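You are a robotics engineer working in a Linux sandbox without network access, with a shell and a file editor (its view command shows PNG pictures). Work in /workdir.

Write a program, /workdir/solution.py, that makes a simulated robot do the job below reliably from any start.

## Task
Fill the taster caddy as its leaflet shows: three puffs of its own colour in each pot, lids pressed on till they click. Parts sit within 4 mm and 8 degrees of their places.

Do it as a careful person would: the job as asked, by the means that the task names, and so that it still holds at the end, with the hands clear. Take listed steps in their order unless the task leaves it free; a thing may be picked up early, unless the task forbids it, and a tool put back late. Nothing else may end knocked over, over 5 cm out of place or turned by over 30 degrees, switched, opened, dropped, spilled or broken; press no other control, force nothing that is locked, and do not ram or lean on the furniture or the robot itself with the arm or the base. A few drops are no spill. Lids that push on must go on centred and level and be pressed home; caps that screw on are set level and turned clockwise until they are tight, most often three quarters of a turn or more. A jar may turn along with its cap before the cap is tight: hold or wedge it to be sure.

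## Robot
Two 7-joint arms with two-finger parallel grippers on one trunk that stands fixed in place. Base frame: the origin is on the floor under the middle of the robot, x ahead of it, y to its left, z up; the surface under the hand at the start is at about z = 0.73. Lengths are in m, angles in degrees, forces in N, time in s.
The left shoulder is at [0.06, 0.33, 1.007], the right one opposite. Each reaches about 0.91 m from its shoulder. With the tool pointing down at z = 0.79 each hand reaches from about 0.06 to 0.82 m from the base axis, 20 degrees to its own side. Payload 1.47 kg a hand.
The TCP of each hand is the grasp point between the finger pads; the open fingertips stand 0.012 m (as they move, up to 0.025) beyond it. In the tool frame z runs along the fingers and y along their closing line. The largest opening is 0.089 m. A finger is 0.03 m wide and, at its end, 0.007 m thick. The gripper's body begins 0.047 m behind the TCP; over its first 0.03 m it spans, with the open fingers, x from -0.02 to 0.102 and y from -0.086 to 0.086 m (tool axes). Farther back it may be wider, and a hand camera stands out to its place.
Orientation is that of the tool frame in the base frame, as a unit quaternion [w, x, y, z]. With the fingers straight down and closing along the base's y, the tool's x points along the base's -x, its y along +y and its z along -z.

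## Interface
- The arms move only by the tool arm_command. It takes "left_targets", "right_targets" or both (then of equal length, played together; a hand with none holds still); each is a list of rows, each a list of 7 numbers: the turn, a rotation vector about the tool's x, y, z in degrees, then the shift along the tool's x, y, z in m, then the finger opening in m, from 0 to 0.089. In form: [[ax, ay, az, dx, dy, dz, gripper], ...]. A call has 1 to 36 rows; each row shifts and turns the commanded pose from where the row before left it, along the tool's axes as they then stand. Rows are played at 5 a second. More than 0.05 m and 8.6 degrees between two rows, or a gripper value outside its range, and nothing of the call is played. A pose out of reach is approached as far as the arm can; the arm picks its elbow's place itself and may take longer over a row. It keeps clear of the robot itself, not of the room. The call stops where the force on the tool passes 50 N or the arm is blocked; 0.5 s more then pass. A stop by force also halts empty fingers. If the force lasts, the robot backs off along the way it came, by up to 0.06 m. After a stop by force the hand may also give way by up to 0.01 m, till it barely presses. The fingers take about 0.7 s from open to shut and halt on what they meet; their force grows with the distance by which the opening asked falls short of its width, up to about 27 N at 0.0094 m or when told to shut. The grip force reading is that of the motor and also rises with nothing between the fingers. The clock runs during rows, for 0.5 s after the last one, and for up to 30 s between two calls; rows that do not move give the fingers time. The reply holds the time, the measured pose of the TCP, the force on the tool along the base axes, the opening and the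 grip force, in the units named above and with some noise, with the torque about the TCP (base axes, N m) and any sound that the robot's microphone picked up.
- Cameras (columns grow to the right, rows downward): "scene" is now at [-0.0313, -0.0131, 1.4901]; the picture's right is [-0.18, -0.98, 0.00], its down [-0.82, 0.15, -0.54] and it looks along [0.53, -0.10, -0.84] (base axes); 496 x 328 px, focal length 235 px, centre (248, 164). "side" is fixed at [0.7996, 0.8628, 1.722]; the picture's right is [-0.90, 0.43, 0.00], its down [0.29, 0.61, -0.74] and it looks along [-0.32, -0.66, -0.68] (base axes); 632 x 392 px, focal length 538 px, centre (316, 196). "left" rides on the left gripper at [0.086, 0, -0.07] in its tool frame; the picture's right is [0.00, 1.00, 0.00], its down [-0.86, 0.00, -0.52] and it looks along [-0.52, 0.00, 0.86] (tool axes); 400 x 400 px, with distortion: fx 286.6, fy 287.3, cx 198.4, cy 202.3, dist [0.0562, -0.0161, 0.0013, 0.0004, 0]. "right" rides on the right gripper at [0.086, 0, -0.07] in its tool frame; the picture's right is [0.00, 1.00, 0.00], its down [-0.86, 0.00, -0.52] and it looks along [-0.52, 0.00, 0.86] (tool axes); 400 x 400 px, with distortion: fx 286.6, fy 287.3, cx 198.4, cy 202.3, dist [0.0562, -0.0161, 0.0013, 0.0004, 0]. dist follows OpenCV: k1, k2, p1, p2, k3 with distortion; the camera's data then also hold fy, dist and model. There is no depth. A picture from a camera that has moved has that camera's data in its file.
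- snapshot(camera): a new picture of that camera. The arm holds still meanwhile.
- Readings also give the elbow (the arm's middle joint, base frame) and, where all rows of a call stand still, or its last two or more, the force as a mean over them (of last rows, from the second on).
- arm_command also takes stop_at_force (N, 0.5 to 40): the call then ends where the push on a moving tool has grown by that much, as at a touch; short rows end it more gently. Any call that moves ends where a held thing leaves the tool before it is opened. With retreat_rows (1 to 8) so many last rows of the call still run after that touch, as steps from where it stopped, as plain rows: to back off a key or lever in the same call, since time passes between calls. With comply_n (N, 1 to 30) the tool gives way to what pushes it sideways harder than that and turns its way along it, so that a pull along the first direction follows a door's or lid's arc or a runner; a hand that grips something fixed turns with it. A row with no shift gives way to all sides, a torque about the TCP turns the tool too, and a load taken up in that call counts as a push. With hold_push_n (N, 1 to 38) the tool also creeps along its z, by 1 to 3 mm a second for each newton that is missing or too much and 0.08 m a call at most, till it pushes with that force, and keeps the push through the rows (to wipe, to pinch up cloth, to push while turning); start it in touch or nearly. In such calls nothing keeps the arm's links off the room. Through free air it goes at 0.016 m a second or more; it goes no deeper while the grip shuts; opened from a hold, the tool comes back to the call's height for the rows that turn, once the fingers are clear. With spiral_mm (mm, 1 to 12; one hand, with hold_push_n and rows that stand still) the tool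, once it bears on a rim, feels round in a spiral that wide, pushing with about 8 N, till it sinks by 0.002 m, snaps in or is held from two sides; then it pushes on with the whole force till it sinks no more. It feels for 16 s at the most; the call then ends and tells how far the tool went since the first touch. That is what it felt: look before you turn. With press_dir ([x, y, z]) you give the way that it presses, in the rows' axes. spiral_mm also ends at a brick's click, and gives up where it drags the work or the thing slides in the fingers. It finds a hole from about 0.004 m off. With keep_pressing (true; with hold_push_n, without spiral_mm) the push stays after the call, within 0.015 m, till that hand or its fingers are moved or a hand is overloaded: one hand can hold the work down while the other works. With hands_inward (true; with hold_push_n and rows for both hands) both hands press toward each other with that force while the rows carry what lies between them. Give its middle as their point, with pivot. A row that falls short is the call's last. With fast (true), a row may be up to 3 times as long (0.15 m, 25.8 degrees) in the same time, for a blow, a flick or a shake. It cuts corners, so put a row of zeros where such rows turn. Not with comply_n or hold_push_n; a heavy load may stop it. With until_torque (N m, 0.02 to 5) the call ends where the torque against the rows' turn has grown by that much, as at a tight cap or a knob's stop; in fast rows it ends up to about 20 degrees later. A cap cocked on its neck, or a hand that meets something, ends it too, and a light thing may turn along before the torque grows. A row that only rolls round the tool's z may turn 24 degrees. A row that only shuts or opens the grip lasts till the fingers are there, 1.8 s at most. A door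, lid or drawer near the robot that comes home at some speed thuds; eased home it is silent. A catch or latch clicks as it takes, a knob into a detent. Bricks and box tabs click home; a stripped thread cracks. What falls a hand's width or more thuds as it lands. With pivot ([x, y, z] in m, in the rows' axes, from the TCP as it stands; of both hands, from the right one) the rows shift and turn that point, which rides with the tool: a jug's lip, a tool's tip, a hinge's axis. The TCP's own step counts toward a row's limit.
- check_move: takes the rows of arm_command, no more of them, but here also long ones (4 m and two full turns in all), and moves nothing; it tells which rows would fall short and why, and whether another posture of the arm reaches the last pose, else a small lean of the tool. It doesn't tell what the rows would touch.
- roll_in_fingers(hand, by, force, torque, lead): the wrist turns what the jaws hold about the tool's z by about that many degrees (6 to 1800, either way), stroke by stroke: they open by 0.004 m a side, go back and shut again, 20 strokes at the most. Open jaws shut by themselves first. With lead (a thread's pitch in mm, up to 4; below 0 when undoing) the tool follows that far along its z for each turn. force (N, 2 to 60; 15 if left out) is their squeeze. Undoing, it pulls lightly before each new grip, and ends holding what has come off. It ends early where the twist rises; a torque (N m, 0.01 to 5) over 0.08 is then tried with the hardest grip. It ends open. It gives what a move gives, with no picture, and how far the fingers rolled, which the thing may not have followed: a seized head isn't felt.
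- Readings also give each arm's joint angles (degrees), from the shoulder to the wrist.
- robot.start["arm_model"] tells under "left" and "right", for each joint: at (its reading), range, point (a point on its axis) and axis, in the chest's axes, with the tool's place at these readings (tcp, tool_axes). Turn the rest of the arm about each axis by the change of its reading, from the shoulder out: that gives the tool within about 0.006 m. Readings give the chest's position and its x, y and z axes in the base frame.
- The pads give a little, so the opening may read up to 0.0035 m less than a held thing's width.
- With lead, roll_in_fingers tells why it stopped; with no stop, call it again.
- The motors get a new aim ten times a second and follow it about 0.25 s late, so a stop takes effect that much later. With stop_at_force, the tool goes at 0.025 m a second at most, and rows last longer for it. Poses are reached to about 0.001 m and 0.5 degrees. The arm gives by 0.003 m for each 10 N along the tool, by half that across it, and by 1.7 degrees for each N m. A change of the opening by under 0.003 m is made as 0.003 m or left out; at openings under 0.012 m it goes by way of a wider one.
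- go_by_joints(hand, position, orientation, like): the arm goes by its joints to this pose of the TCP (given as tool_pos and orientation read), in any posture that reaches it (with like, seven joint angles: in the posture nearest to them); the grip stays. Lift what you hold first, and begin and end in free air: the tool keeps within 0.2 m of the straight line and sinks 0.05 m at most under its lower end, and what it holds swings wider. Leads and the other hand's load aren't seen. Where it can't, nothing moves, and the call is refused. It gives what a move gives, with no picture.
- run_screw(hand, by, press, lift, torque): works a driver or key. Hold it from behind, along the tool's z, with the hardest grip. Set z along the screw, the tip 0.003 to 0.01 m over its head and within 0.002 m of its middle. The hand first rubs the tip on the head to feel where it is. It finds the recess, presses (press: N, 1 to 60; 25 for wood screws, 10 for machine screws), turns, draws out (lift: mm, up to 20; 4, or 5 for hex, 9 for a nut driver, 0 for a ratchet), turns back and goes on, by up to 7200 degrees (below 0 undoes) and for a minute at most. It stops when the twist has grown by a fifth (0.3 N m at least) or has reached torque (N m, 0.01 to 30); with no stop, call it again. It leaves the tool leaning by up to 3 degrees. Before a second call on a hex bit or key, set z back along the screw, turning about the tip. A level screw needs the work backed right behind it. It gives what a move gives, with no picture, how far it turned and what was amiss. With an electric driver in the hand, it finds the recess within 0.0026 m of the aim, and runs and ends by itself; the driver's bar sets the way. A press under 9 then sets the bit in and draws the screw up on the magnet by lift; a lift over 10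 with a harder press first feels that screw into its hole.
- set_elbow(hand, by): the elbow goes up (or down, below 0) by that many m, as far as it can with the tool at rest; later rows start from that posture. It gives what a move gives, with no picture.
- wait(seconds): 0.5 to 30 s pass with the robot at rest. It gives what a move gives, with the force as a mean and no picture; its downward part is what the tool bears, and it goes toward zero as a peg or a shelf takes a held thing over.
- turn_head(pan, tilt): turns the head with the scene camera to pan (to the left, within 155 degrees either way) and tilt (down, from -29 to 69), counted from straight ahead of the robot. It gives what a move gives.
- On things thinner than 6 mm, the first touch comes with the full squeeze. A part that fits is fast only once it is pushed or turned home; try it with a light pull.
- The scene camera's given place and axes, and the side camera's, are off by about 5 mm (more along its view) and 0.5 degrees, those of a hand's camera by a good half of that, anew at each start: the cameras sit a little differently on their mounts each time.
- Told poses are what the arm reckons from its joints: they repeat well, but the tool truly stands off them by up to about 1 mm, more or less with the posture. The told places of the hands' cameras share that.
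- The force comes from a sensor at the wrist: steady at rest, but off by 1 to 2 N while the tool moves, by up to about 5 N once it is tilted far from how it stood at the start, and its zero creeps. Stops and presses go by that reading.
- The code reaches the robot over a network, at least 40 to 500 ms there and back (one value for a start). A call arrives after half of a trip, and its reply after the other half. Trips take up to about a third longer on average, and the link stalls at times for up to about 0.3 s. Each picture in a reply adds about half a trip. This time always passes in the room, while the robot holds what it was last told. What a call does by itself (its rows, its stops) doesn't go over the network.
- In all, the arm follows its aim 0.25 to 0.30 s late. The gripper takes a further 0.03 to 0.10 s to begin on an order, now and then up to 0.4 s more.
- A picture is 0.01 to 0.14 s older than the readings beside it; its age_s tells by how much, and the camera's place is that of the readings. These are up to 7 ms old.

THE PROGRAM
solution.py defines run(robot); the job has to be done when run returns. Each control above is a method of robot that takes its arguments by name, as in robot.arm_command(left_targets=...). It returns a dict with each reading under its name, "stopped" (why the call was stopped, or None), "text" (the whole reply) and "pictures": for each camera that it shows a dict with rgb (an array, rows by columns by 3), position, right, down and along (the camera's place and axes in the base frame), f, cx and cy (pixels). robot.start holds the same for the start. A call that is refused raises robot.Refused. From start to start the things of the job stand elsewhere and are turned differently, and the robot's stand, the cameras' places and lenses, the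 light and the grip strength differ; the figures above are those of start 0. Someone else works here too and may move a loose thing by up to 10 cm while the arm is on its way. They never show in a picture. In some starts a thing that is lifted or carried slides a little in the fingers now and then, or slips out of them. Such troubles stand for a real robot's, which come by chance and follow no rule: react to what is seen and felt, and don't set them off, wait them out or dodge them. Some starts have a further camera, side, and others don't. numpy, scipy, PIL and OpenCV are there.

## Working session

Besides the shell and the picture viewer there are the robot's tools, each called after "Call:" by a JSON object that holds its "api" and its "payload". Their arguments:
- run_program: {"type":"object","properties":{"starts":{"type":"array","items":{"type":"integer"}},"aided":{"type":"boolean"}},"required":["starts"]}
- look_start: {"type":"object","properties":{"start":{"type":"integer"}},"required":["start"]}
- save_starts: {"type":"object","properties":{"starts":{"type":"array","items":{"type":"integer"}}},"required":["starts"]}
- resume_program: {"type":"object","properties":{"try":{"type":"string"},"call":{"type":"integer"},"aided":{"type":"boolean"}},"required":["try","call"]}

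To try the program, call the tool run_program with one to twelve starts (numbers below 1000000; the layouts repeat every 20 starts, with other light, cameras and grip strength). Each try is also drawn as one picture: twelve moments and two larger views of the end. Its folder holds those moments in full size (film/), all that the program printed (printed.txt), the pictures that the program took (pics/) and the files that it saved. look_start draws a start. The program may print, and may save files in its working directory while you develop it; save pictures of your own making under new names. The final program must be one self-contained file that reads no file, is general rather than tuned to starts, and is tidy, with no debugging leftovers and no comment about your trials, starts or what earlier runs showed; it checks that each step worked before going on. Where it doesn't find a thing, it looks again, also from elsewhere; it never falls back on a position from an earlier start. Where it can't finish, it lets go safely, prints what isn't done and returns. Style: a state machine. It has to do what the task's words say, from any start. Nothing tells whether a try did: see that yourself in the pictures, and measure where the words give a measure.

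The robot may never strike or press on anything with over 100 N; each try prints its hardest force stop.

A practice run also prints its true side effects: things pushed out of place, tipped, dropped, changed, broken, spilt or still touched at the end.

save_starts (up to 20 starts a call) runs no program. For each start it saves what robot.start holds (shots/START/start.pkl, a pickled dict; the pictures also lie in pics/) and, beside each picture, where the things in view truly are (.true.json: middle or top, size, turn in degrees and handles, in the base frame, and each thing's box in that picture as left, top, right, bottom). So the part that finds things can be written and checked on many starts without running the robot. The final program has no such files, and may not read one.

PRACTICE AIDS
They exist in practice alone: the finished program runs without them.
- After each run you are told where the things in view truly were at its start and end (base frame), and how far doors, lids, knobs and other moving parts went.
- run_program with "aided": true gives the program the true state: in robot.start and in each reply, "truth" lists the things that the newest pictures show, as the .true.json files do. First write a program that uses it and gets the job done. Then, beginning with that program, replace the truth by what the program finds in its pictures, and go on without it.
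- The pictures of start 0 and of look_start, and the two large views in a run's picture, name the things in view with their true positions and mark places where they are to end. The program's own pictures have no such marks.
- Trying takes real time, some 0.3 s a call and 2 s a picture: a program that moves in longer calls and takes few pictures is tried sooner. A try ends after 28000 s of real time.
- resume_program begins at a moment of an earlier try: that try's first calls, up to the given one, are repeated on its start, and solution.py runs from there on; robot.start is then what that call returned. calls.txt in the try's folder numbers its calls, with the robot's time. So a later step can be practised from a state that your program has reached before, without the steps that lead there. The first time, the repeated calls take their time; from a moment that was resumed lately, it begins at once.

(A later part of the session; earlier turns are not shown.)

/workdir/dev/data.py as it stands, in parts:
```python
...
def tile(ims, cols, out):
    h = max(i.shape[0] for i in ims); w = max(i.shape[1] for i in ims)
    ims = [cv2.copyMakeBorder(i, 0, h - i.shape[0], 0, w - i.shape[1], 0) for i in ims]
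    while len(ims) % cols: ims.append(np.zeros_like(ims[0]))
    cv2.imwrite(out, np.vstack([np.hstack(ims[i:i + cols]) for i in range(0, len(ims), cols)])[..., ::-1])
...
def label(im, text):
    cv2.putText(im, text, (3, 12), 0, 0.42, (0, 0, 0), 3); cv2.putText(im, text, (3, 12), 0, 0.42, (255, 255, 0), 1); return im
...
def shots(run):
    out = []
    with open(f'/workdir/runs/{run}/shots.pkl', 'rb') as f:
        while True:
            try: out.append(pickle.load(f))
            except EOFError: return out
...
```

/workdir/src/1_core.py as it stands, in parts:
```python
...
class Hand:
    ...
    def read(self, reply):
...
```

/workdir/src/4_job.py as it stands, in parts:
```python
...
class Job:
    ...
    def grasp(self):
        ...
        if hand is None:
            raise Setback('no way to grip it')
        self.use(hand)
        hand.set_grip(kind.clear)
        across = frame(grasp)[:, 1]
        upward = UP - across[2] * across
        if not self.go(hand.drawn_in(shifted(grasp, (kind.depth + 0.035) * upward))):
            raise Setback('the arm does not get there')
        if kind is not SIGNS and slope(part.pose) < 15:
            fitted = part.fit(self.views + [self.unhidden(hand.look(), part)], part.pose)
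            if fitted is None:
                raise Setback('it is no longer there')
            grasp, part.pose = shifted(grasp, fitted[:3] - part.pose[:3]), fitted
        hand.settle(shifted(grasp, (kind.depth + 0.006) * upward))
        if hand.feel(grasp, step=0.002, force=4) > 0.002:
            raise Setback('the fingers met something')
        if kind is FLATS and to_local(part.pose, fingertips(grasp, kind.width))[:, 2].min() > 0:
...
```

```bash
cd /workdir; sed -i 's/        if kind is not SIGNS and slope(part.pose) < 15:/        if part.is_round() and slope(part.pose) < 15:/' src/4_job.py; head -12 runs/031_start26/log.txt | cut -c1-200; cat > /tmp/t.py <<'EOF'
exec(open('dev/data.py').read())
S=shots('031_start26')
ims=[label(s['pictures'][s['cam']]['rgb'][::-1,::-1].copy(),f"{s['n']} {s['side']}") for s in S[1:11]]
S2=shots('031_start39')
ims+=[label(s['pictures'][s['cam']]['rgb'][::-1,::-1].copy(),f"{s['n']} {s['side']}") for s in [S2[68]]+S2[-4:]]
tile([cv2.resize(i,None,fx=.75,fy=.75,interpolation=cv2.INTER_AREA) for i in ims],5,'/tmp/v/m.png')
EOF
python3 /tmp/t.py
```

```text
[4 8s] find_caddy  -> CALIBRATE #1 
[36 54s] !! CALIBRATE, the caddy: the dots in the wells were not seen clearly
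[36 54s] recover  -> FIND_CADDY #11 
[40 62s] find_caddy  -> CALIBRATE #12 
[71 106s] calibrate  -> SURVEY #22 
[96 144s] survey  -> CHOOSE #30  bowl [-19. 274.] pics 30
[102 152s] locate the yellow pot -> GRASP #32 at [ 0.2965 -0.0626  0.7564] err [0.5 0.4 0.4] tilt 1/0
[110 165s]    feel [ 0.2 -0.3  0.1] f [-0.1 -0.2 -0.2]
[115 171s] grasp the yellow pot -> CARRY #33  left hand [ 1. -0. 10.] w 0.048 hold [  0.2   0.  -27.4] [-0.2  0.9 -0. ]
[118 174s]    inhand [ 0.8 -0.1 -1.8] [0.2 0. ]
[118 174s] carry the yellow pot -> INSERT #34 at [0.4282 0.1968 0.7839] err [ 0.2  0.8 -0.1] tilt 0/1 left hand [ 1. -1. 50.] w 0.048 hold [  0.2   0.  -27.4] [-0.2  0.9 -0. ]
[120 180s]    feel [-0.3  0.   2.7] f [-0.1 -0.4 -0.2]
```

View /tmp/v/m.png

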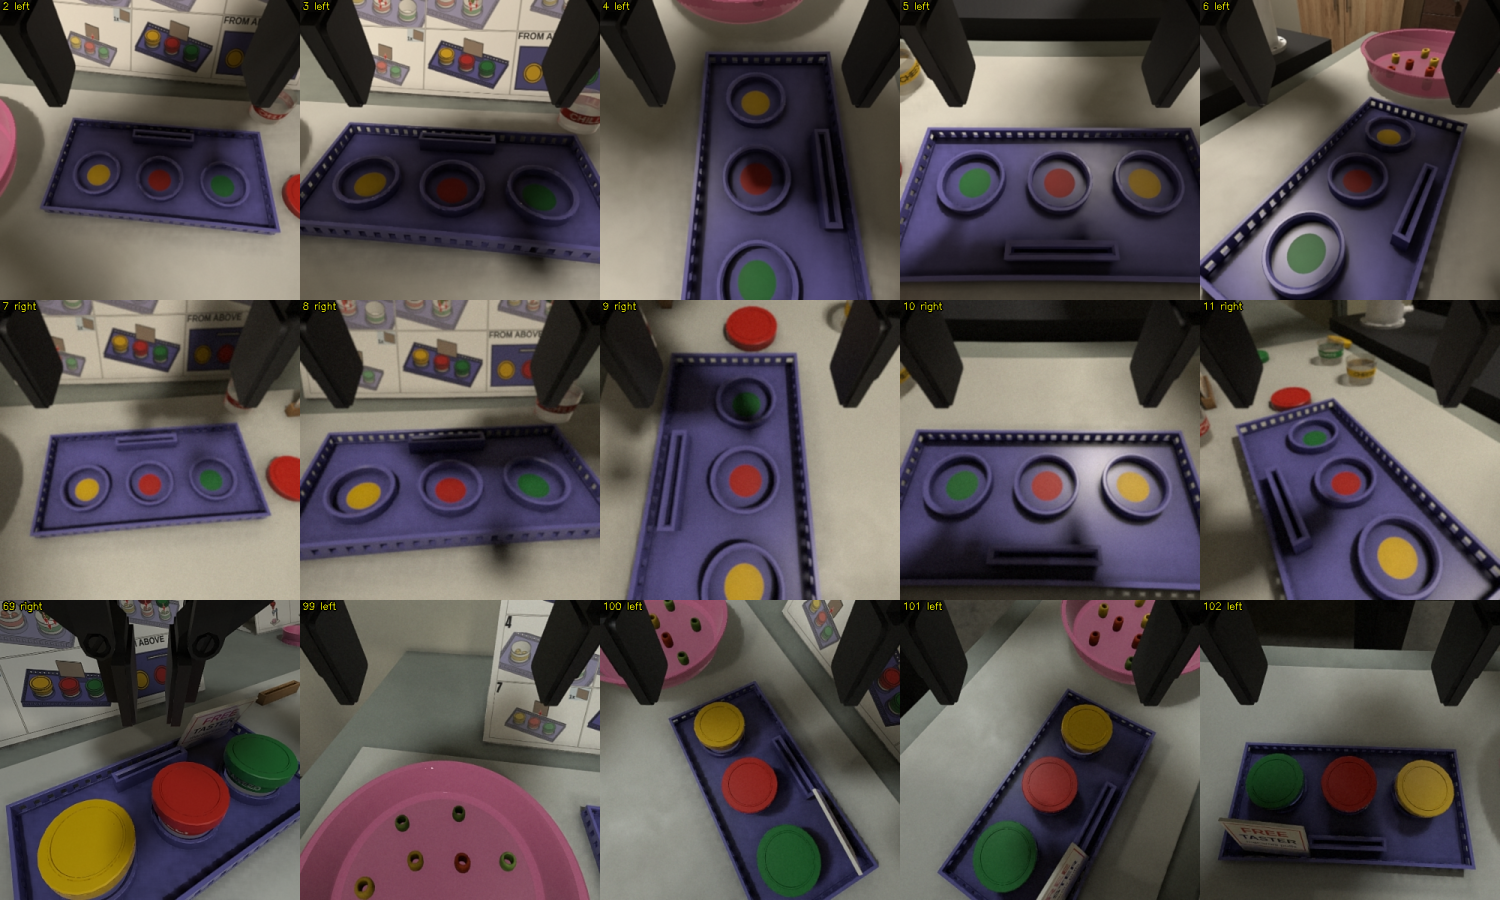

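```bash
cd /workdir && cat build.sh && wc -l src/*.py && cat src/4_job.py
```

```text
#!/bin/sh
cd /workdir
if [ "$1" = final ]; then cat src/*.py > solution.py; else cat src/*.py dev/hook.py > solution.py; fi
python3 -c "import ast;ast.parse(open('solution.py').read())" && wc -l solution.py
  328 src/1_core.py
  469 src/2_vision.py
  270 src/3_plan.py
  596 src/4_job.py
 1663 total


# ---------------------------------------------------------------- the job

class State(Enum):
    FIND_CADDY = auto()
    CALIBRATE = auto()
    SURVEY = auto()
    CHOOSE = auto()
    LOCATE = auto()
    SEARCH = auto()
    GRASP = auto()
    SET_RIGHT = auto()
    HAND_OVER = auto()
    CARRY = auto()
    INSERT = auto()
    CHECK = auto()
    TRACK_CADDY = auto()
    PRESS = auto()
    RECOVER = auto()
    PUT_BACK = auto()
    DONE = auto()
    GIVEN_UP = auto()


class Setback(Exception):
    """A step that didn't go as planned."""


class CaddyLost(Setback):
    """The caddy, which is loose, was not seen where it stood."""


class Job:
    """The state machine: each state is the method of the same name, and returns the next state."""

    TRIES = 10

    def __init__(self, robot):
        self.robot, self.bench = robot, Bench()
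        self.hands = [Hand(robot, 'right'), Hand(robot, 'left')]
        self.hand = self.hands[0]
        self.part = self.hold = self.taken_at = self.stance = None
        self.views, self.refuted, self.setbacks = [], [], 0

    def run(self):
        state = State.FIND_CADDY
        while state not in (State.DONE, State.GIVEN_UP):
            try:
                state = getattr(self, state.name.lower())()
            except (Setback, self.robot.Refused) as setback:
                self.setbacks += 1
                print(f'{state.name}, {self.part or "the caddy"}: {setback}')
                if self.setbacks >= 2 * self.TRIES:
                    state = State.GIVEN_UP
                else:
                    state = State.TRACK_CADDY if isinstance(setback, CaddyLost) and self.setbacks < self.TRIES else State.RECOVER
        self.finish()

    # ---- moving

    def follow(self, path, step=0.045):
        """Moves along a path, and minds the held part on the way."""
        for _ in range(3):
            stopped = self.hand.move(*path, step=step, rest=2)
            self.mind_hold()
            if not stopped:
                return
            if 'left the tool' not in stopped:
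                raise Setback('the hand met something')

    def mind_hold(self):
        """Keeps track of the held part, and of where it will have landed if it is gone."""
        part = self.part
        if self.hold is not None:
            part.pose = compose(self.hand.pose, self.hold)
            if not self.hand.holds():
                part.pose = make_pose([*part.pose[:2], self.bench.floor(part.pose[None, :3])[0] + part.kind.half], part.pose[5])
                self.hold, part.fallen = None, True
                raise Setback('it slipped out of the fingers')

    def route(self, goal):
        goal = self.hand.wound(goal)
        if self.bench.caddy is None:
            return [at_height(pose, max(pose[2], 1.0)) for pose in (self.hand.pose, goal)] + [goal]
        return self.bench.route(self.hand, goal, None if self.hold is None else self.part)

    def go(self, goal):
        """Takes the working hand to a pose over the things on the way; tells whether the arm can do that."""
        self.hand.lift_elbow()
        path = self.route(goal)
        if not self.hand.can_follow(path):
            self.hand.refused.append(path[-1])
            return False
        self.follow(path, 0.045 if self.hold is None else 0.03)
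        return True

    def park(self):
        self.follow(self.route(make_pose([0.34, 0.47 * self.hand.outward, 1.0], 50 * self.hand.outward)))

    def use(self, hand):
        """Makes an empty hand the working one, and frees its shoulder if that has wound up."""
        if hand is not self.hand:
            self.park()
            self.hand = hand
        if abs(hand.joints[0]) > 100:
            self.park()
            hand.unwind()

    def nearest(self, *places):
        """The hands, the better one for these places first."""
        return sorted(self.hands, key=lambda hand: max(gap(hand.shoulder, at) for at in places) - 0.15 * (hand is self.hand))

    def rise(self, by):
        self.follow([self.hand.drawn_in(shifted(self.hand.pose, by * UP))], step=0.02)

    def plan_stance(self):
        """The hand's pose for letting the held part go in its place."""
        _, stance = self.bench.stance_to_place(self.hand, self.part, self.hold)
        if stance is None:
            raise Setback('its place is out of reach')
        return stance

    def hover(self, stance):
        if stance is None:
            raise Setback('no way to set it down')
        above = self.hand.drawn_in(shifted(stance, (self.part.kind.entry + 0.014) * UP))
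        if np.abs((above - self.hand.pose) / [0.005, 0.005, 0.005, 3, 3, 3]).max() > 1 and not self.go(above):
            raise Setback('the arm does not get to its place')

    def lower(self, stance):
        """Lowers the held part gently into a seat, feeling round if it catches on the rim. Tells whether it is down."""
        hand, kind = self.hand, self.part.kind
        step = 0.002 if kind is SIGNS else 0.001
        for ahead, aside in ((0, 0), (1, 0), (-1, 0), (0, 1), (0, -1), (2, 0), (-2, 0), (3, 0), (-3, 0)):
            goal = shifted(stance, step * ahead * toward(stance[5]) + 0.001 * aside * toward(stance[5] + 90))
            hand.settle(at_height(goal, hand.pose[2]))
            hand.feel(goal if kind is PUFFS else shifted(goal, -0.002 * UP))
            self.mind_hold()
            if hand.pose[2] < goal[2] + max(0.003, kind.entry - 0.004):
                return True
            self.rise(0.005)
        return False

    def let_go(self):
        self.hold = None
        self.hand.set_grip(max(self.hand.grip, self.part.kind.clear))
        self.rise(self.part.kind.depth + 0.024)

    # ---- looking

    def unhidden(self, view, subject=None):
        """The view without what other parts hide of the subject."""
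        limit = np.inf if subject is None else np.linalg.norm(subject.pose[:3] - view.at)
        return view.without([part.points() for part in self.bench.known(subject)
                             if np.linalg.norm(part.pose[:3] - view.at) < limit], margin=2)

    def fit_caddy(self, view, guess):
        fits = [Fit(CADDY, [self.unhidden(view)], guess, TURNED, reach) for reach in (0.008, 0.018)]
        fit = max(fits, key=lambda fit: fit.support[0])
        return fit.pose if fit.support[0] > 0.55 and fit.count[0] >= 20 else None

    def spot_caddy(self, view, features, near_yaw=0.0):
        """The best fit of the caddy to a purple patch of its size, or None."""
        rough = [make_pose([*middle[:2], CADDY_FLOOR], near_yaw + wrap(2 * (yaw - near_yaw)) / 2)
                 for area, middle, yaw, length in patches(view, 'purple', CADDY_FLOOR + 0.01)
                 if 0.018 < area < 0.042 and 0.2 < length < 0.29]
        fits = [Fit(features, [view], shifted(pose, -0.012 * toward(pose[5])), TURNED, 0.016) for pose in rough]
        return max(fits, key=lambda fit: fit.count[0], default=None)

    def notice(self, view):
        """Takes from a view the places of things that are not known yet."""
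        bench = self.bench
        for area, middle, _, _ in patches(view, 'pink', BOARD + 0.03)[:1]:
            if area > 0.025 and (bench.bowl is None or gap(middle, view.at) < 0.12):
                fit = Fit(RIM, [view], make_pose([*middle[:2], BOARD]), FLAT, 0.03)
                if fit.support[0] > 0.3 and fit.count[0] > 24 and bench.within(fit.pose[None, :3])[0]:
                    bench.bowl = fit.pose
        for part in bench.parts:
            if part.pose is None:
                part.pose = part.spot(view, lambda centres: self.may_lie(part, view, centres), part is self.part)
                if part.kind is SIGNS and part.pose is not None:
                    bench.holder = part.pose

    def may_lie(self, part, view, centres):
        """At which of these places it is worth looking for the part in this view."""
        bench = self.bench
        taken = [(other.pose, 0.8 * (other.kind.radius + part.kind.radius)) for other in bench.known()
                 if other.colour == part.colour and other.is_round() and part.is_round() and not (other.placed and part.kind is LIDS)]
        taken += [(pose, 0.012) for pose in self.refuted
                  if part is self.part and sum(gap(pose, other) < 0.012 for other in self.refuted) > 2]
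        allowed = bench.within(centres)
        for pose, radius in taken:
            allowed &= tube(pose, -1, radius, np.inf)(centres) > 0
        if part.kind is SIGNS:
            allowed &= bench.floor(centres) >= BOARD
        if part.kind is PUFFS:
            allowed &= np.linalg.norm(centres - view.at, axis=1) < 0.32
            if part is not self.part:
                allowed &= bench.bowl is not None and tube(bench.bowl, -1, 0.085, np.inf)(centres) < 0
            elif bench.holder is not None:
                allowed &= block(bench.holder, (-0.02, 0.02), (-0.05, 0.05), np.inf)(centres) > 0
        return allowed

    def scan(self, missing, near, distance, most):
        """Looks from one place after another, the likeliest first, while something is missing."""
        board, spans = self.bench.board, self.bench.workspace
        cells = to_world(board, grid(*(np.arange(*span, 0.03) for span in spans), [0.0]))
        cells = cells[self.bench.within(cells)]
        chance = np.ones(len(cells)) if near is None else np.exp(-np.hypot(*(cells - near[:3])[:, :2].T) / 0.1)
        options, sights = [], []
        marks = (np.linspace(low + 0.09, high - 0.09, int((high - low) / 0.11)) for low, high in spans)
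        for target in to_world(board, grid(*marks, [0.0])):
            hand = min(self.hands, key=lambda hand: gap(hand.shoulder, target))
            for turn in (20, 80, 140, 260):
                pose = viewpoint(target, bearing(target - hand.shoulder) + hand.outward * turn, 40, distance, 25)
                ahead, aside, up = (to_local(pose, cells) - CAMERA).T
                if hand.reaches(pose) and clearance(to_world(pose, hand_points(OPEN)), self.bench.solids()) > 0.02:
                    options.append((hand, pose))
                    sights.append((0.15 * -up < ahead) & (ahead < -0.85 * up) & (np.abs(aside) < -0.48 * up))
        sights = np.array(sights)
        for _ in range(most):
            if not missing():
                return
            effort = [(1 if hand is self.hand else 3) + abs(hand.wound(pose)[5] - hand.pose[5]) / 400 for hand, pose in options]
            best = np.argmax(sights @ chance / effort)
            self.use(options[best][0])
            if self.go(options[best][1]):
                self.notice(self.hand.look())
                chance[sights[best]] *= 0.1
            sights[best] = False

    def measure(self, part):
        """Fits the part's pose to close views from two sides; tells whether it is still where it was thought to be."""
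        self.use(self.nearest(part.pose)[0])
        self.views, yaws, pose = [], [], part.pose
        for outlook in self.bench.outlooks(self.hand, part):
            if all(abs(wrap(outlook[5] - yaw)) > 55 for yaw in yaws) and self.go(outlook):
                yaws.append(outlook[5])
                view = self.unhidden(self.hand.look(), part)
                fitted = part.fit(self.views + [view], pose)
                if fitted is None and part.fallen and part.kind is not SIGNS:
                    fitted = part.spot(view, lambda centres: self.may_lie(part, view, centres), True)
                    self.views = self.views if fitted is None else []
                if fitted is not None:
                    self.views, pose = self.views + [view], fitted
                if len(self.views) == 2 or len(yaws) - len(self.views) == 2:
                    break
        if self.views:
            part.pose = pose
        return len(self.views) >= (1 if part.kind is FLATS or len(yaws) < 2 else 2)

    def look_over(self, missing, place):
        """Looks at a place from above, and from other sides while something is missing."""
        if place is None:
            return
        self.use(self.nearest(place)[0])
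        for turn in (40, 100, 160, 220):
            pose = viewpoint(place, bearing(place[:3] - self.hand.shoulder) + self.hand.outward * turn, 10, 0.26, 20)
            if self.hand.reaches(pose) and self.go(pose):
                self.notice(self.hand.look())
                if not missing():
                    return

    def look_in_bowl(self):
        self.look_over(lambda: any(puff.pose is None for puff in self.bench.puffs), self.bench.bowl)

    def look_in_pot(self, colour, yaw):
        """Sees from above how a pot stands and where the puffs in it lie. Gives the view and all their places."""
        pot = self.bench.pots[colour]
        poses = (viewpoint(pot.pose, yaw + turn, slant, 0.16, off_axis)
                 for turn in (0, -45, 45, -90, 90, -135, 135, 180) for slant, off_axis in ((14, 12), (2, 16)))
        for _ in itertools.islice((pose for pose in poses if self.hand.reaches(pose) and self.go(pose)), 3):
            view = self.hand.look()
            fit = Fit(MOUTH, [view], pot.pose, FLAT, 0.005)
            if fit.support[0] > 0.44:
                pot.pose, found = fit.pose, puffs_in(view, fit.pose, colour)
                for puff, place in zip(self.bench.filling(colour), found):
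                    puff.pose = place
                return view, found
        raise CaddyLost('its pot is not seen in the well')

    def mind_slide(self, view):
        """Sees how the held part sits in the fingers."""
        hold = self.part.fit([view.seen_from(self.hand.pose)], self.hold, (0.004, 0.0003, 0.004, 1, 4, 0.05))
        if hold is None:
            raise Setback('it is not seen in the fingers')
        LOG('   inhand', ((hold - self.hold)[:3] * 1e3).round(1), (hold - self.hold)[3:5].round(1))
        if np.linalg.norm(hold[:3] - self.hold[:3]) > 0.004 or slope(hold - self.hold) > 3:
            self.hold = hold
        self.mind_hold()

    def clicked(self):
        return any('snap' in hand.heard for hand in self.hands)

    # ---- states

    def find_caddy(self):
        """Clears the view and looks round for the caddy with the head camera."""
        for self.hand in self.hands:
            self.park()
        for pan, tilt in ((0, 57), (-25, 55), (25, 55), (0, 40), (0, 68)):
            self.robot.turn_head(pan=pan, tilt=tilt)
            view = View(self.robot.snapshot(camera='scene')['pictures']['scene'])
            view.balance(white_point(view))
            fit = self.spot_caddy(view, CADDY)
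            if fit is not None:
                self.bench.board = self.bench.caddy = fit.pose
                self.bench.leaflet = spot_leaflet(view, fit.pose)
                return State.CALIBRATE
        raise Setback('it is not in sight')

    def calibrate(self):
        """Learns each hand camera's colour cast and its place on the hand from the dots in the wells."""
        for hand in self.hands[::-1]:
            self.use(hand)
            views, pose = [], self.bench.caddy
            for yaw, *where in ((5, 22, 0.27, 22), (5, 38, 0.2, 20), (90, 12, 0.19, 22), (180, 22, 0.2, 22), (120, 38, 0.21, 22)):
                if self.go(viewpoint(pose, hand.outward * yaw, *where)):
                    views.append(hand.look())
                    if len(views) == 1:
                        hand.white = white_point(views[0])
                        views[0].balance(hand.white)
                        pose = getattr(self.spot_caddy(views[0], DOTS), 'pose', pose)
            fit = Fit(DOTS, views, pose, [0.02, 0.02, 0.0007, 0.1, 0.1, 5], 0.01, remount=True)
            if len(views) < 3 or fit.support.min() < 0.6:
                raise Setback('the dots in the wells were not seen clearly')
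            hand.mount = fit.mount
            self.bench.board = self.bench.caddy = make_pose([*fit.pose[:2], CADDY_FLOOR], fit.pose[5])
        return State.SURVEY

    def survey(self):
        """Finds the bowl and all parts, and makes sure of the sign, which stands in the way of the others."""
        bench = self.bench
        for _ in range(3):
            bench.sign.pose = None
            self.scan(lambda: not bench.all_known(), None, 0.33, 24)
            if bench.sign.pose is not None and self.measure(bench.sign):
                bench.holder = bench.sign.pose
                break
        self.look_in_bowl()
        return State.CHOOSE

    def choose(self):
        """Takes up the next part in the leaflet's order."""
        self.part = next((part for part in self.bench.parts if not part.placed), None)
        self.refuted, self.setbacks, self.bench.strays = [], 0, []
        for hand in self.hands:
            hand.heard, hand.refused = '', []
        return State.DONE if self.part is None else State.LOCATE

    def locate(self):
        """Measures where the part is now."""
        part = self.part
        if part.pose is None:
            return State.SEARCH
        if not self.measure(part):
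            self.setbacks += 1
            return State.SEARCH
        if part.kind is FLATS and slope(compose(part.pose, STANDING)) < 28:
            part.kind, part.pose = SIGNS, compose(part.pose, STANDING)
            part.pose[5] = wrap(2 * part.pose[5]) / 2
        elif part.kind is FLATS and slope(part.pose) < 4 and part.pose[2] < BOARD + 0.005:
            part.pose[3:5] = 0.0
        if not self.bench.is_seated(part):
            if part.kind is POTS and (part.toppled() or (part.fallen and self.bench.floor(part.pose[None, :3])[0] <= BOARD)):
                part.pose = right_way_round(self.views, part.pose)
            return State.GRASP
        if part.kind is LIDS:
            return State.PRESS
        part.placed = True
        return State.CHOOSE

    def search(self):
        """Looks for a part that is not where it was; for a puff in the bowl, at the bowl and all that is in it."""
        bench, part, near = self.bench, self.part, self.part.pose
        if self.setbacks >= self.TRIES:
            return State.GIVEN_UP
        part.kind, part.pose = part.kind if part.is_round() else FLATS, None
        self.hand.set_grip(OPEN)
        if near is not None:
            self.refuted.append(near)
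            bench.widen(self.refuted[0])
        if part.kind is PUFFS and bench.bowl is not None and (near is None or gap(near, bench.bowl) < 0.1):
            near, bench.bowl = bench.bowl, None
            for puff in bench.puffs:
                puff.pose = puff.pose if puff.placed else None
            self.scan(lambda: bench.bowl is None, near, 0.33, 12)
            self.look_in_bowl()
        self.scan(lambda: part.pose is None, near, 0.23 if part.kind is PUFFS else 0.3, 30)
        if part.pose is None:
            self.look_over(lambda: part.pose is None, bench.caddy)
        return State.GIVEN_UP if part.pose is None else State.LOCATE

    def grasp(self):
        """Looks once more from just above, then goes down and grips."""
        part, kind = self.part, self.part.kind
        beside = tube(part.pose, kind.radius + 0.005, kind.radius + 0.04, np.inf)
        self.bench.strays = [pose for view in self.views if kind is PUFFS
                             for pose in guesses(view, PUFFS, None, lambda centres: beside(centres) < 0, 6)]
        hand, grasp = self.bench.plan_grasp(self.nearest(part.pose, self.bench.caddy), part)
        if hand is None:
            raise Setback('no way to grip it')
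        self.use(hand)
        hand.set_grip(kind.clear)
        across = frame(grasp)[:, 1]
        upward = UP - across[2] * across
        if not self.go(hand.drawn_in(shifted(grasp, (kind.depth + 0.035) * upward))):
            raise Setback('the arm does not get there')
        if part.is_round() and slope(part.pose) < 15:
            fitted = part.fit(self.views + [self.unhidden(hand.look(), part)], part.pose)
            if fitted is None:
                raise Setback('it is no longer there')
            grasp, part.pose = shifted(grasp, fitted[:3] - part.pose[:3]), fitted
        hand.settle(shifted(grasp, (kind.depth + 0.006) * upward))
        if hand.feel(grasp, step=0.002, force=4) > 0.002:
            raise Setback('the fingers met something')
        if kind is FLATS and to_local(part.pose, fingertips(grasp, kind.width))[:, 2].min() > 0:
            hand.feel(shifted(grasp, -0.009 * upward), step=0.001)
            hand.nudge(-0.0007 * upward)
        else:
            hand.settle(grasp)
        hand.set_grip(kind.ask)
        if not hand.holds() or hand.width > kind.width + 0.007:
            hand.refused += [grasp] * (self.setbacks % 2)
            raise Setback('it is not between the fingers')
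        self.taken_at, self.hold = part.pose, relative(hand.pose, part.pose)
        self.hold[1] = 0.0
        self.hold[5] *= not part.is_round()
        self.rise(0.025)
        if kind is FLATS:
            return State.HAND_OVER if np.abs(wrap(self.hold[3:])).max() < 10 else State.SET_RIGHT
        return State.SET_RIGHT if part.toppled() else State.CARRY

    def set_right(self):
        """Turns a fallen part with the wrist and sets it down on the bare board: a pot upright, the sign flat."""
        part = self.part
        self.setbacks += 1
        _, stance = self.bench.stance_to_right(self.hand, part, self.hold)
        self.hover(stance)
        self.hand.feel(shifted(stance, -0.002 * UP))
        self.mind_hold()
        self.let_go()
        if not part.toppled():
            part.pose = make_pose([*to_world(part.pose, -part.kind.half * UP)[:2], BOARD + part.kind.half], part.pose[5])
        return State.LOCATE if self.setbacks < self.TRIES else State.GIVEN_UP

    def hand_over(self):
        """Passes the sign, held by its edges, to the other hand, which takes it from its top by its faces."""
        giver, part = self.hand, self.part
        taker = next(hand for hand in self.hands if hand is not giver)
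        seat, yaw = self.bench.seat(part), 90 * taker.outward
        if not self.go(leaning([0.45, 0.0, 0.92], -125 * giver.outward, 45)):
            raise Setback('the arm does not get to the other hand')
        self.mind_slide(giver.look())
        pitch = next((pitch for pitch in (0, -12, -24) if taker.stretch(compose(seat, grip_at(SIGNS, yaw, pitch))) < 0.97), -36)
        grasp = taker.wound(compose(compose(part.pose, STANDING), grip_at(SIGNS, -yaw, pitch)))
        home, far, near = taker.pose, *(shifted(grasp, back * frame(grasp)[:, 2]) for back in (0.09, 0.025))
        taker.set_grip(SIGNS.clear)
        if not taker.move(far, near, step=0.03) and taker.feel(grasp, step=0.003) < 0.002:
            taker.settle(grasp)
            taker.set_grip(SIGNS.ask)
        if not taker.holds():
            taker.set_grip(SIGNS.clear)
            taker.move(far, home)
            raise Setback('the other hand did not get hold of it')
        self.hold = None
        giver.set_grip(OPEN)
        giver.nudge(0.08 * frame(giver.pose)[:, 2])
        self.park()
        self.hand, part.kind, self.hold = taker, SIGNS, relative(grip_at(SIGNS, yaw, pitch), np.zeros(6))
        self.taken_at = seat if self.bench.holder is None else self.bench.holder
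        self.mind_hold()
        return State.CARRY

    def carry(self):
        """Brings the part over its place and sees how both truly stand."""
        bench, hand, part = self.bench, self.hand, self.part
        for _ in range(3):
            stance = self.plan_stance()
            if part.kind in (POTS, SIGNS):
                self.hover(stance)
                view = hand.look()
                caddy = self.fit_caddy(view, bench.caddy)
                if caddy is None:
                    raise CaddyLost('the caddy is not where it was')
                bench.move_caddy(caddy)
            else:
                view, _ = self.look_in_pot(part.colour, stance[5])
            if part.kind in (POTS, LIDS):
                self.mind_slide(view)
            self.stance = self.plan_stance()
            if gap(self.stance, stance) < 0.004 or part.kind is PUFFS:
                self.hover(self.stance)
                return State.INSERT
        raise Setback('its place does not keep still')

    def insert(self):
        """Lets the part go in its place."""
        if not self.lower(self.stance):
            raise CaddyLost('it does not go in')
        self.let_go()
        return State.CHECK

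    def check(self):
        """Sees whether the part has arrived."""
        part = self.part
        if part.kind is not PUFFS:
            part.pose = self.bench.seat(part)
            return State.LOCATE
        part.pose = None
        for turn in (0, 90):
            _, found = self.look_in_pot(part.colour, self.hand.pose[5] + turn * self.hand.outward)
            if len(found) > len(self.bench.filling(part.colour)):
                part.pose, part.placed = found[-1], True
                return State.CHOOSE
        part.pose = self.bench.seat(part)
        return State.SEARCH

    def track_caddy(self):
        """Looks from high up where the caddy has gone."""
        bench, hand = self.bench, self.hand
        for turn in np.roll((15, 60, 110, 170), self.setbacks):
            pose = viewpoint(bench.caddy, hand.outward * turn, 14, 0.34, 15)
            if hand.reaches(pose) and self.go(pose):
                fit = self.spot_caddy(hand.look(), CADDY, bench.caddy[5])
                if fit is not None and fit.support[0] > 0.55:
                    bench.move_caddy(fit.pose)
                    return State.CHECK if self.hold is None else State.RECOVER
        raise Setback('the caddy is not in sight')

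    def press(self):
        """Presses the lid in its middle, harder step by step, till it clicks."""
        lid = self.part
        pose = make_pose(self.bench.seat(lid)[:3] + (LIDS.half + finger_reach(0.016)) * UP)
        self.use(next((hand for hand in self.nearest(pose) if hand.stretch(pose) < 0.97), self.nearest(pose)[0]))
        hand = self.hand
        hand.set_grip(0.016)
        _, pose = self.bench.best_stance(hand, [with_yaw(pose, yaw) for yaw in range(0, 360, 10)], 0.016, self.bench.solids(lid))
        if pose is None or not self.go(shifted(pose, 0.012 * UP)):
            raise Setback('the arm does not get there')
        hand.settle(shifted(pose, 0.006 * UP))
        idle, pushed = hand.force, np.zeros(3)
        hand.feel(shifted(pose, -0.004 * UP))
        while not self.clicked() and hand.force[2] - idle[2] < 40 and pushed[2] > -0.03:
            by = np.r_[0.00025 * (hand.force - idle)[:2], -0.0025]
            hand.nudge(by)
            pushed += by
        hand.nudge(0.012 * UP - pushed)
        if not self.clicked():
            raise Setback('no click')
        lid.pose, lid.placed = shifted(self.bench.seat(lid), -0.002 * UP), True
        return State.CHOOSE

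    def recover(self):
        """Gets the hand free after a setback and starts the step anew."""
        part = self.part
        if part is None:
            return State.FIND_CADDY if self.setbacks < 3 else State.GIVEN_UP
        if self.hold is not None and (part.kind is FLATS or slope(self.hold) > 40):
            return State.SET_RIGHT if self.setbacks < self.TRIES else State.GIVEN_UP
        if self.hold is not None:
            return State.CARRY if self.setbacks % 2 and self.setbacks < self.TRIES else State.PUT_BACK
        self.let_go()
        if self.setbacks >= self.TRIES:
            return State.GIVEN_UP
        return State.CHECK if part.pose is not None and gap(part.pose, self.bench.seat(part)) < 0.02 else State.LOCATE

    def put_back(self):
        """Sets the held part down where it was taken."""
        hand, part = self.hand, self.part
        yaws = (0,) if part.kind is SIGNS else range(0, 360, 10)
        poses = [hand_for(with_yaw(self.taken_at, self.taken_at[5] + yaw), self.hold) for yaw in yaws]
        _, stance = self.bench.best_stance(hand, poses, part.kind.clear, self.bench.solids(part))
        self.hover(stance)
        if not self.lower(stance):
            raise Setback('something is in the way')
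        self.let_go()
        part.pose = self.taken_at
        return State.LOCATE if self.setbacks < self.TRIES else State.GIVEN_UP

    def finish(self):
        """Sets down what is still held, clears the hands and tells what is left to do."""
        try:
            if self.hold is not None:
                self.hand.feel(shifted(self.hand.pose, (TABLE - self.part.points()[:, 2].min()) * UP), step=0.004)
                self.let_go()
            self.park()
        except (Setback, self.robot.Refused) as setback:
            print(f'The hand is not parked: {setback}')
        left = [str(part) for part in self.bench.parts if not part.placed]
        print('Not in place: ' + ', '.join(left) if left else 'The caddy is filled.')


def run(robot):
    Job(robot).run()
```

```bash
cd /workdir && cat src/1_core.py
```

```text
"""Fills the taster caddy: pots into the wells, three puffs into each pot, lids on, sign into the slot.

A pose is [x, y, z, tilt about x, tilt about y, yaw] in metres and degrees. It describes an
upright frame, for the hands too: z points up along the fingers, x away from the hand's camera.
"""
import copy
import itertools
from dataclasses import dataclass
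from enum import Enum, auto

import cv2
import numpy as np
from scipy.spatial.transform import Rotation

TABLE, BOARD = 0.730, 0.738
TRAVEL = 0.865
OPEN = 0.089
CAMERA = np.array([-0.086, 0.0, 0.070])
TOOL_AXES = np.diag([-1.0, 1.0, -1.0])
UP = np.array([0.0, 0.0, 1.0])
COLOURS = ('yellow', 'red', 'green')


# ---------------------------------------------------------------- geometry

def make_pose(at, yaw=0.0, tilt=(0.0, 0.0)):
    return np.array([*at, *tilt, yaw], float)


def frame(pose):
    return cv2.Rodrigues(np.radians([pose[3], pose[4], 0.0]))[0] @ cv2.Rodrigues(np.radians(pose[5]) * UP)[0]


def to_world(pose, points):
    return np.asarray(points) @ frame(pose).T + pose[:3]


def to_local(pose, points):
    return (np.asarray(points) - pose[:3]) @ frame(pose)


def wrap(angle):
    return (angle + 180.0) % 360.0 - 180.0


def bearing(vector):
    return np.degrees(np.arctan2(vector[1], vector[0]))


def toward(angle):
    return np.array([np.cos(np.radians(angle)), np.sin(np.radians(angle)), 0.0])


def tilt_of(axis):
    """The tilt that turns the vertical into this axis."""
    level = np.hypot(axis[0], axis[1])
    return np.degrees(np.arctan2(level, axis[2])) * np.array([-axis[1], axis[0]]) / max(level, 1e-9)


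def pose_of(at, axes, near_yaw=0.0):
    pose = make_pose(at, 0.0, tilt_of(axes[:, 2]))
    pose[5] = near_yaw + wrap(bearing(frame(pose).T @ axes[:, 0]) - near_yaw)
    return pose


def compose(outer, inner):
    return pose_of(to_world(outer, inner[:3]), frame(outer) @ frame(inner), outer[5] + inner[5])


def relative(outer, pose):
    """The pose as seen from the frame of another."""
    return pose_of(to_local(outer, pose[:3]), frame(outer).T @ frame(pose), pose[5] - outer[5])


def leaning(at, yaw, lean):
    """A hand pose whose fingers point ahead, away from the camera, by this angle."""
    return make_pose(at, yaw, -lean * toward(yaw + 90)[:2])


def shifted(pose, by):
    return np.r_[pose[:3] + by, pose[3:]]


def at_height(pose, z):
    return np.r_[pose[:2], z, pose[3:]]


def with_yaw(pose, yaw):
    return np.r_[pose[:5], yaw]


def slope(pose):
    return np.hypot(pose[3], pose[4])


def gap(a, b):
    return np.hypot(a[0] - b[0], a[1] - b[1])


def circle(radius, height, count=48):
    angle = np.linspace(0, 2 * np.pi, count, endpoint=False)
    return np.c_[radius * np.cos(angle), radius * np.sin(angle), np.full(count, height)]


def lathe(*profile):
    return np.vstack([circle(radius, height) for radius, height in profile])


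def grid(xs, ys, zs):
    return np.array(list(itertools.product(xs, ys, zs)), float)


def finger_reach(opening):
    """How far the fingertips stand beyond the grasp point: the links swing as the jaws close."""
    return np.sqrt(0.055 ** 2 - (opening / 2 - 0.009) ** 2) - 0.0298


def finger_parts(opening, side):
    """One finger as convex pieces in the hand's frame: tip, blade and link."""
    pieces = ([(0.015, 0.007, 0.000), (0.015, 0.007, 0.018)],
              [(0.015, 0.012, 0.018), (0.015, 0.013, 0.035)],
              [(0.018, 0.018, 0.035), (0.018, 0.029, 0.046), (0.018, 0.042, 0.056), (0.018, 0.042, 0.075)])
    return [np.vstack([grid(np.linspace(-half, half, 9), side * (opening / 2 + np.linspace(0, thick, 3)),
                            [height - finger_reach(opening)]) for half, thick, height in piece])
            for piece in pieces]


def hand_points(opening):
    fingers = finger_parts(opening, 1) + finger_parts(opening, -1)
    camera = grid(np.linspace(-0.102, -0.04, 6), np.linspace(-0.024, 0.024, 5), [0.050])
    body = grid(np.linspace(-0.04, 0.04, 5), np.linspace(-0.065, 0.065, 9), [0.077])
    return np.vstack(fingers + [camera, body])


# ---------------------------------------------------------------- cameras

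class View:
    """One picture with its camera model."""

    def __init__(self, picture, mount=np.zeros(6), white=np.ones(3)):
        self.raw = picture['rgb'].astype(np.float32)
        self.told_at = np.array(picture['position'], float)
        self.told_axes = Rotation.from_matrix(
            np.array([picture['right'], picture['down'], picture['along']], float).T).as_matrix()
        self.focal = np.array([picture['f'], picture.get('fy', picture['f'])], float)
        self.centre = np.array([picture['cx'], picture['cy']], float)
        self.dist = np.array(picture.get('dist', np.zeros(5)), float)
        self.free = np.ones(self.raw.shape[:2], np.float32)
        self.remount(mount)
        self.balance(white)

    def remount(self, mount):
        self.at = self.told_at + self.told_axes @ mount[:3]
        self.axes = self.told_axes @ Rotation.from_rotvec(np.radians(mount[3:])).as_matrix()

    def balance(self, white):
        self.rgb = self.raw / white.astype(np.float32)
        self.masks = {}

    def without(self, bodies, margin=4):
        """The same view, with the pixels behind these convex bodies marked as telling nothing."""
        view = copy.copy(self)
        view.free = self.free.copy()
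        for points in bodies:
            ahead = points[(points - self.at) @ self.axes[:, 2] > 0.015]
            if len(ahead) > 2:
                hull = cv2.convexHull(self.project(ahead).round().astype(np.int32))
                cv2.fillConvexPoly(view.free, hull, 0)
                cv2.polylines(view.free, [hull], True, 0, 2 * margin)
        return view

    def seen_from(self, pose):
        """The same view, in the frame of this pose."""
        view = copy.copy(self)
        view.at, view.axes = to_local(pose, self.at), frame(pose).T @ self.axes
        return view

    def project(self, points):
        local = (np.asarray(points) - self.at) @ self.axes
        flat = np.clip(local[..., :2] / np.maximum(local[..., 2:], 1e-3), -50, 50)
        x, y = flat[..., 0], flat[..., 1]
        k1, k2, p1, p2, k3 = self.dist
        r2 = np.minimum(x * x + y * y, 1.3)
        radial = 1 + r2 * (k1 + r2 * (k2 + r2 * k3))
        bent = np.stack([x * radial + 2 * p1 * x * y + p2 * (r2 + 2 * x * x),
                         y * radial + 2 * p2 * x * y + p1 * (r2 + 2 * y * y)], -1)
        return bent * self.focal + self.centre

    def ground(self, pixels, z):
        """Where the rays of these pixels meet the level z."""
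        bent = (np.asarray(pixels, float).reshape(-1, 1, 2) - self.centre) / self.focal
        flat = cv2.undistortPoints(bent, np.eye(3), self.dist).reshape(-1, 2)
        rays = np.c_[flat, np.ones(len(flat))] @ self.axes.T
        return self.at + rays * (z - self.at[2]) / np.minimum(rays[:, 2:], -1e-3)

    def scale(self, point):
        """Pixels per metre at a point."""
        return self.focal[0] / max((point[:3] - self.at) @ self.axes[:, 2], 1e-3)


# ---------------------------------------------------------------- hands

class Hand:
    """One arm with its gripper and camera. Every move is planned from the measured pose."""

    def __init__(self, robot, side):
        self.robot, self.side = robot, side
        self.outward = 1 if side == 'left' else -1
        self.shoulder = np.array(robot.start['chest position']) + [0.06, 0.33 * self.outward, 0.0]
        self.mount, self.white = np.zeros(6), np.ones(3)
        self.pose, self.grip, self.heard, self.refused = np.zeros(6), OPEN, '', []
        self.read(robot.start)

    def read(self, reply):
        w, x, y, z = self.orientation = reply[self.side + '_orientation']
        axes = Rotation.from_quat([x, y, z, w]).as_matrix() @ TOOL_AXES
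        at = np.array(reply[self.side + '_tool_pos'], float)
        self.joints = reply[self.side + '_joint angles']
        self.pose = pose_of(at, axes, bearing(at - self.shoulder) + self.outward * (175 + self.joints[6]))
        self.force = np.array(reply[self.side + '_wrist_force'], float)
        self.width = reply[self.side + '_gripper_width']
        self.squeeze = reply[self.side + '_finger_force']
        self.heard += str(reply.get('heard') or '')

    def stretch(self, pose):
        """How much of the arm's length a pose takes; over 1 is out of reach."""
        axis = frame(pose)[:, 2]
        wrist = pose[:3] + 0.247 * axis - self.shoulder
        back = wrist - axis * (wrist @ axis)
        return np.linalg.norm(wrist - 0.076 * back / np.linalg.norm(back)) / 0.635

    def wound(self, pose):
        """The same pose with its yaw counted as the wrist has to turn for it."""
        heading = bearing(pose[:3] - self.shoulder)
        return with_yaw(pose, heading + self.outward * (self.outward * (pose[5] - heading) % 360))

    def reaches(self, pose):
        pose = self.wound(pose)
        turn = abs(pose[5] - bearing(pose[:3] - self.shoulder))
        tried = any(np.all(np.abs(pose - other) < [0.02, 0.02, 0.06, 5, 5, 25]) for other in self.refused)
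        return 10 < turn < 320 and 0.22 < self.stretch(pose) < 1 and not tried

    def drawn_in(self, pose):
        """The pose, moved toward the shoulder till the arm is long enough for it."""
        while self.stretch(pose) > 1.005:
            pose = shifted(pose, 0.002 * toward(bearing(self.shoulder - pose[:3])))
        return pose

    def row(self, start, goal):
        before, after = frame(start) @ TOOL_AXES, frame(goal) @ TOOL_AXES
        spin = np.degrees(Rotation.from_matrix(before.T @ after).as_rotvec())
        return [float(v) for v in (*spin, *(goal[:3] - start[:3]) @ before, self.grip)]

    def rows(self, path, step, turn=8.0):
        poses = [self.pose]
        for goal in path:
            change = goal - poses[-1]
            count = max(1, np.linalg.norm(change[:3]) / step, (slope(change) + abs(change[5])) / turn)
            poses += list(np.linspace(poses[-1], goal, int(np.ceil(count)) + 1)[1:])
        return [self.row(start, goal) for start, goal in zip(poses, poses[1:])]

    def play(self, rows, **options):
        """Plays rows and returns why they were stopped, or None."""
        for first in range(0, len(rows), 36):
            reply = self.robot.arm_command(**{self.side + '_targets': rows[first:first + 36]}, **options)
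            self.read(reply)
            if reply['stopped']:
                return reply['stopped']
        return None

    def can_follow(self, path):
        rows = self.rows(path, 1.0, 60.0)
        return 'fall short' not in self.robot.check_move(**{self.side + '_targets': rows})['text']

    def rest(self, count):
        return [[0.0] * 6 + [self.grip]] * count

    def move(self, *path, step=0.045, rest=0, **options):
        return self.play(self.rows(path, step) + self.rest(rest), **options)

    def lift_elbow(self):
        """Brings back up an elbow that has swung out, where the joints soon meet their limits."""
        if min(abs(self.joints[1]), abs(self.joints[2])) > 45:
            self.read(self.robot.set_elbow(hand=self.side, by=0.3))

    def unwind(self):
        """Takes the arm by its joints to the plainest posture for the pose it is in."""
        like = [0.0, -30.0, 0.0, self.joints[3], 0.0, 75.0, self.joints[6]]
        self.read(self.robot.go_by_joints(hand=self.side, position=self.pose[:3].tolist(), orientation=self.orientation, like=like))
        self.refused = []

    def nudge(self, by):
        self.move(shifted(self.pose, by), step=0.02)

    def settle(self, pose):
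        """Moves to a pose close by and takes out what error is left."""
        self.move(pose, step=0.02)
        for _ in range(3):
            if np.linalg.norm(pose[:3] - self.pose[:3]) > 0.0004:
                self.nudge(pose[:3] - self.pose[:3])

    def feel(self, pose, step=0.0015, force=3.0):
        """Moves gently to a pose, or till something is touched. Gives the distance that is left."""
        self.move(pose, step=step, stop_at_force=force)
        return np.linalg.norm(pose[:3] - self.pose[:3])

        """Moves the fingers and waits till they are there or have halted."""
        self.grip = float(opening)
        for wait in range(3):
            before = self.width
            self.play(self.rest(2))
            if abs(self.width - self.grip) < 0.001 or (wait and abs(self.width - before) < 0.001):
                return

    def holds(self):
        return self.width > 0.0015 and self.squeeze > 1.6

    def look(self):
        view = View(self.robot.snapshot(camera=self.side)['pictures'][self.side], self.mount, self.white)
        return view.without([to_world(self.pose, piece) for side in (1, -1) for piece in finger_parts(self.width, side)])


def viewpoint(target, yaw, slant, distance, off_axis=31.0):
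    """The hand pose whose camera sees a point along this yaw, at this angle from the vertical."""
    eye = target[:3] + distance * (np.cos(np.radians(slant)) * UP - np.sin(np.radians(slant)) * toward(yaw))
    pose = leaning(eye, yaw, slant - off_axis)
    return shifted(pose, -frame(pose) @ CAMERA)
```

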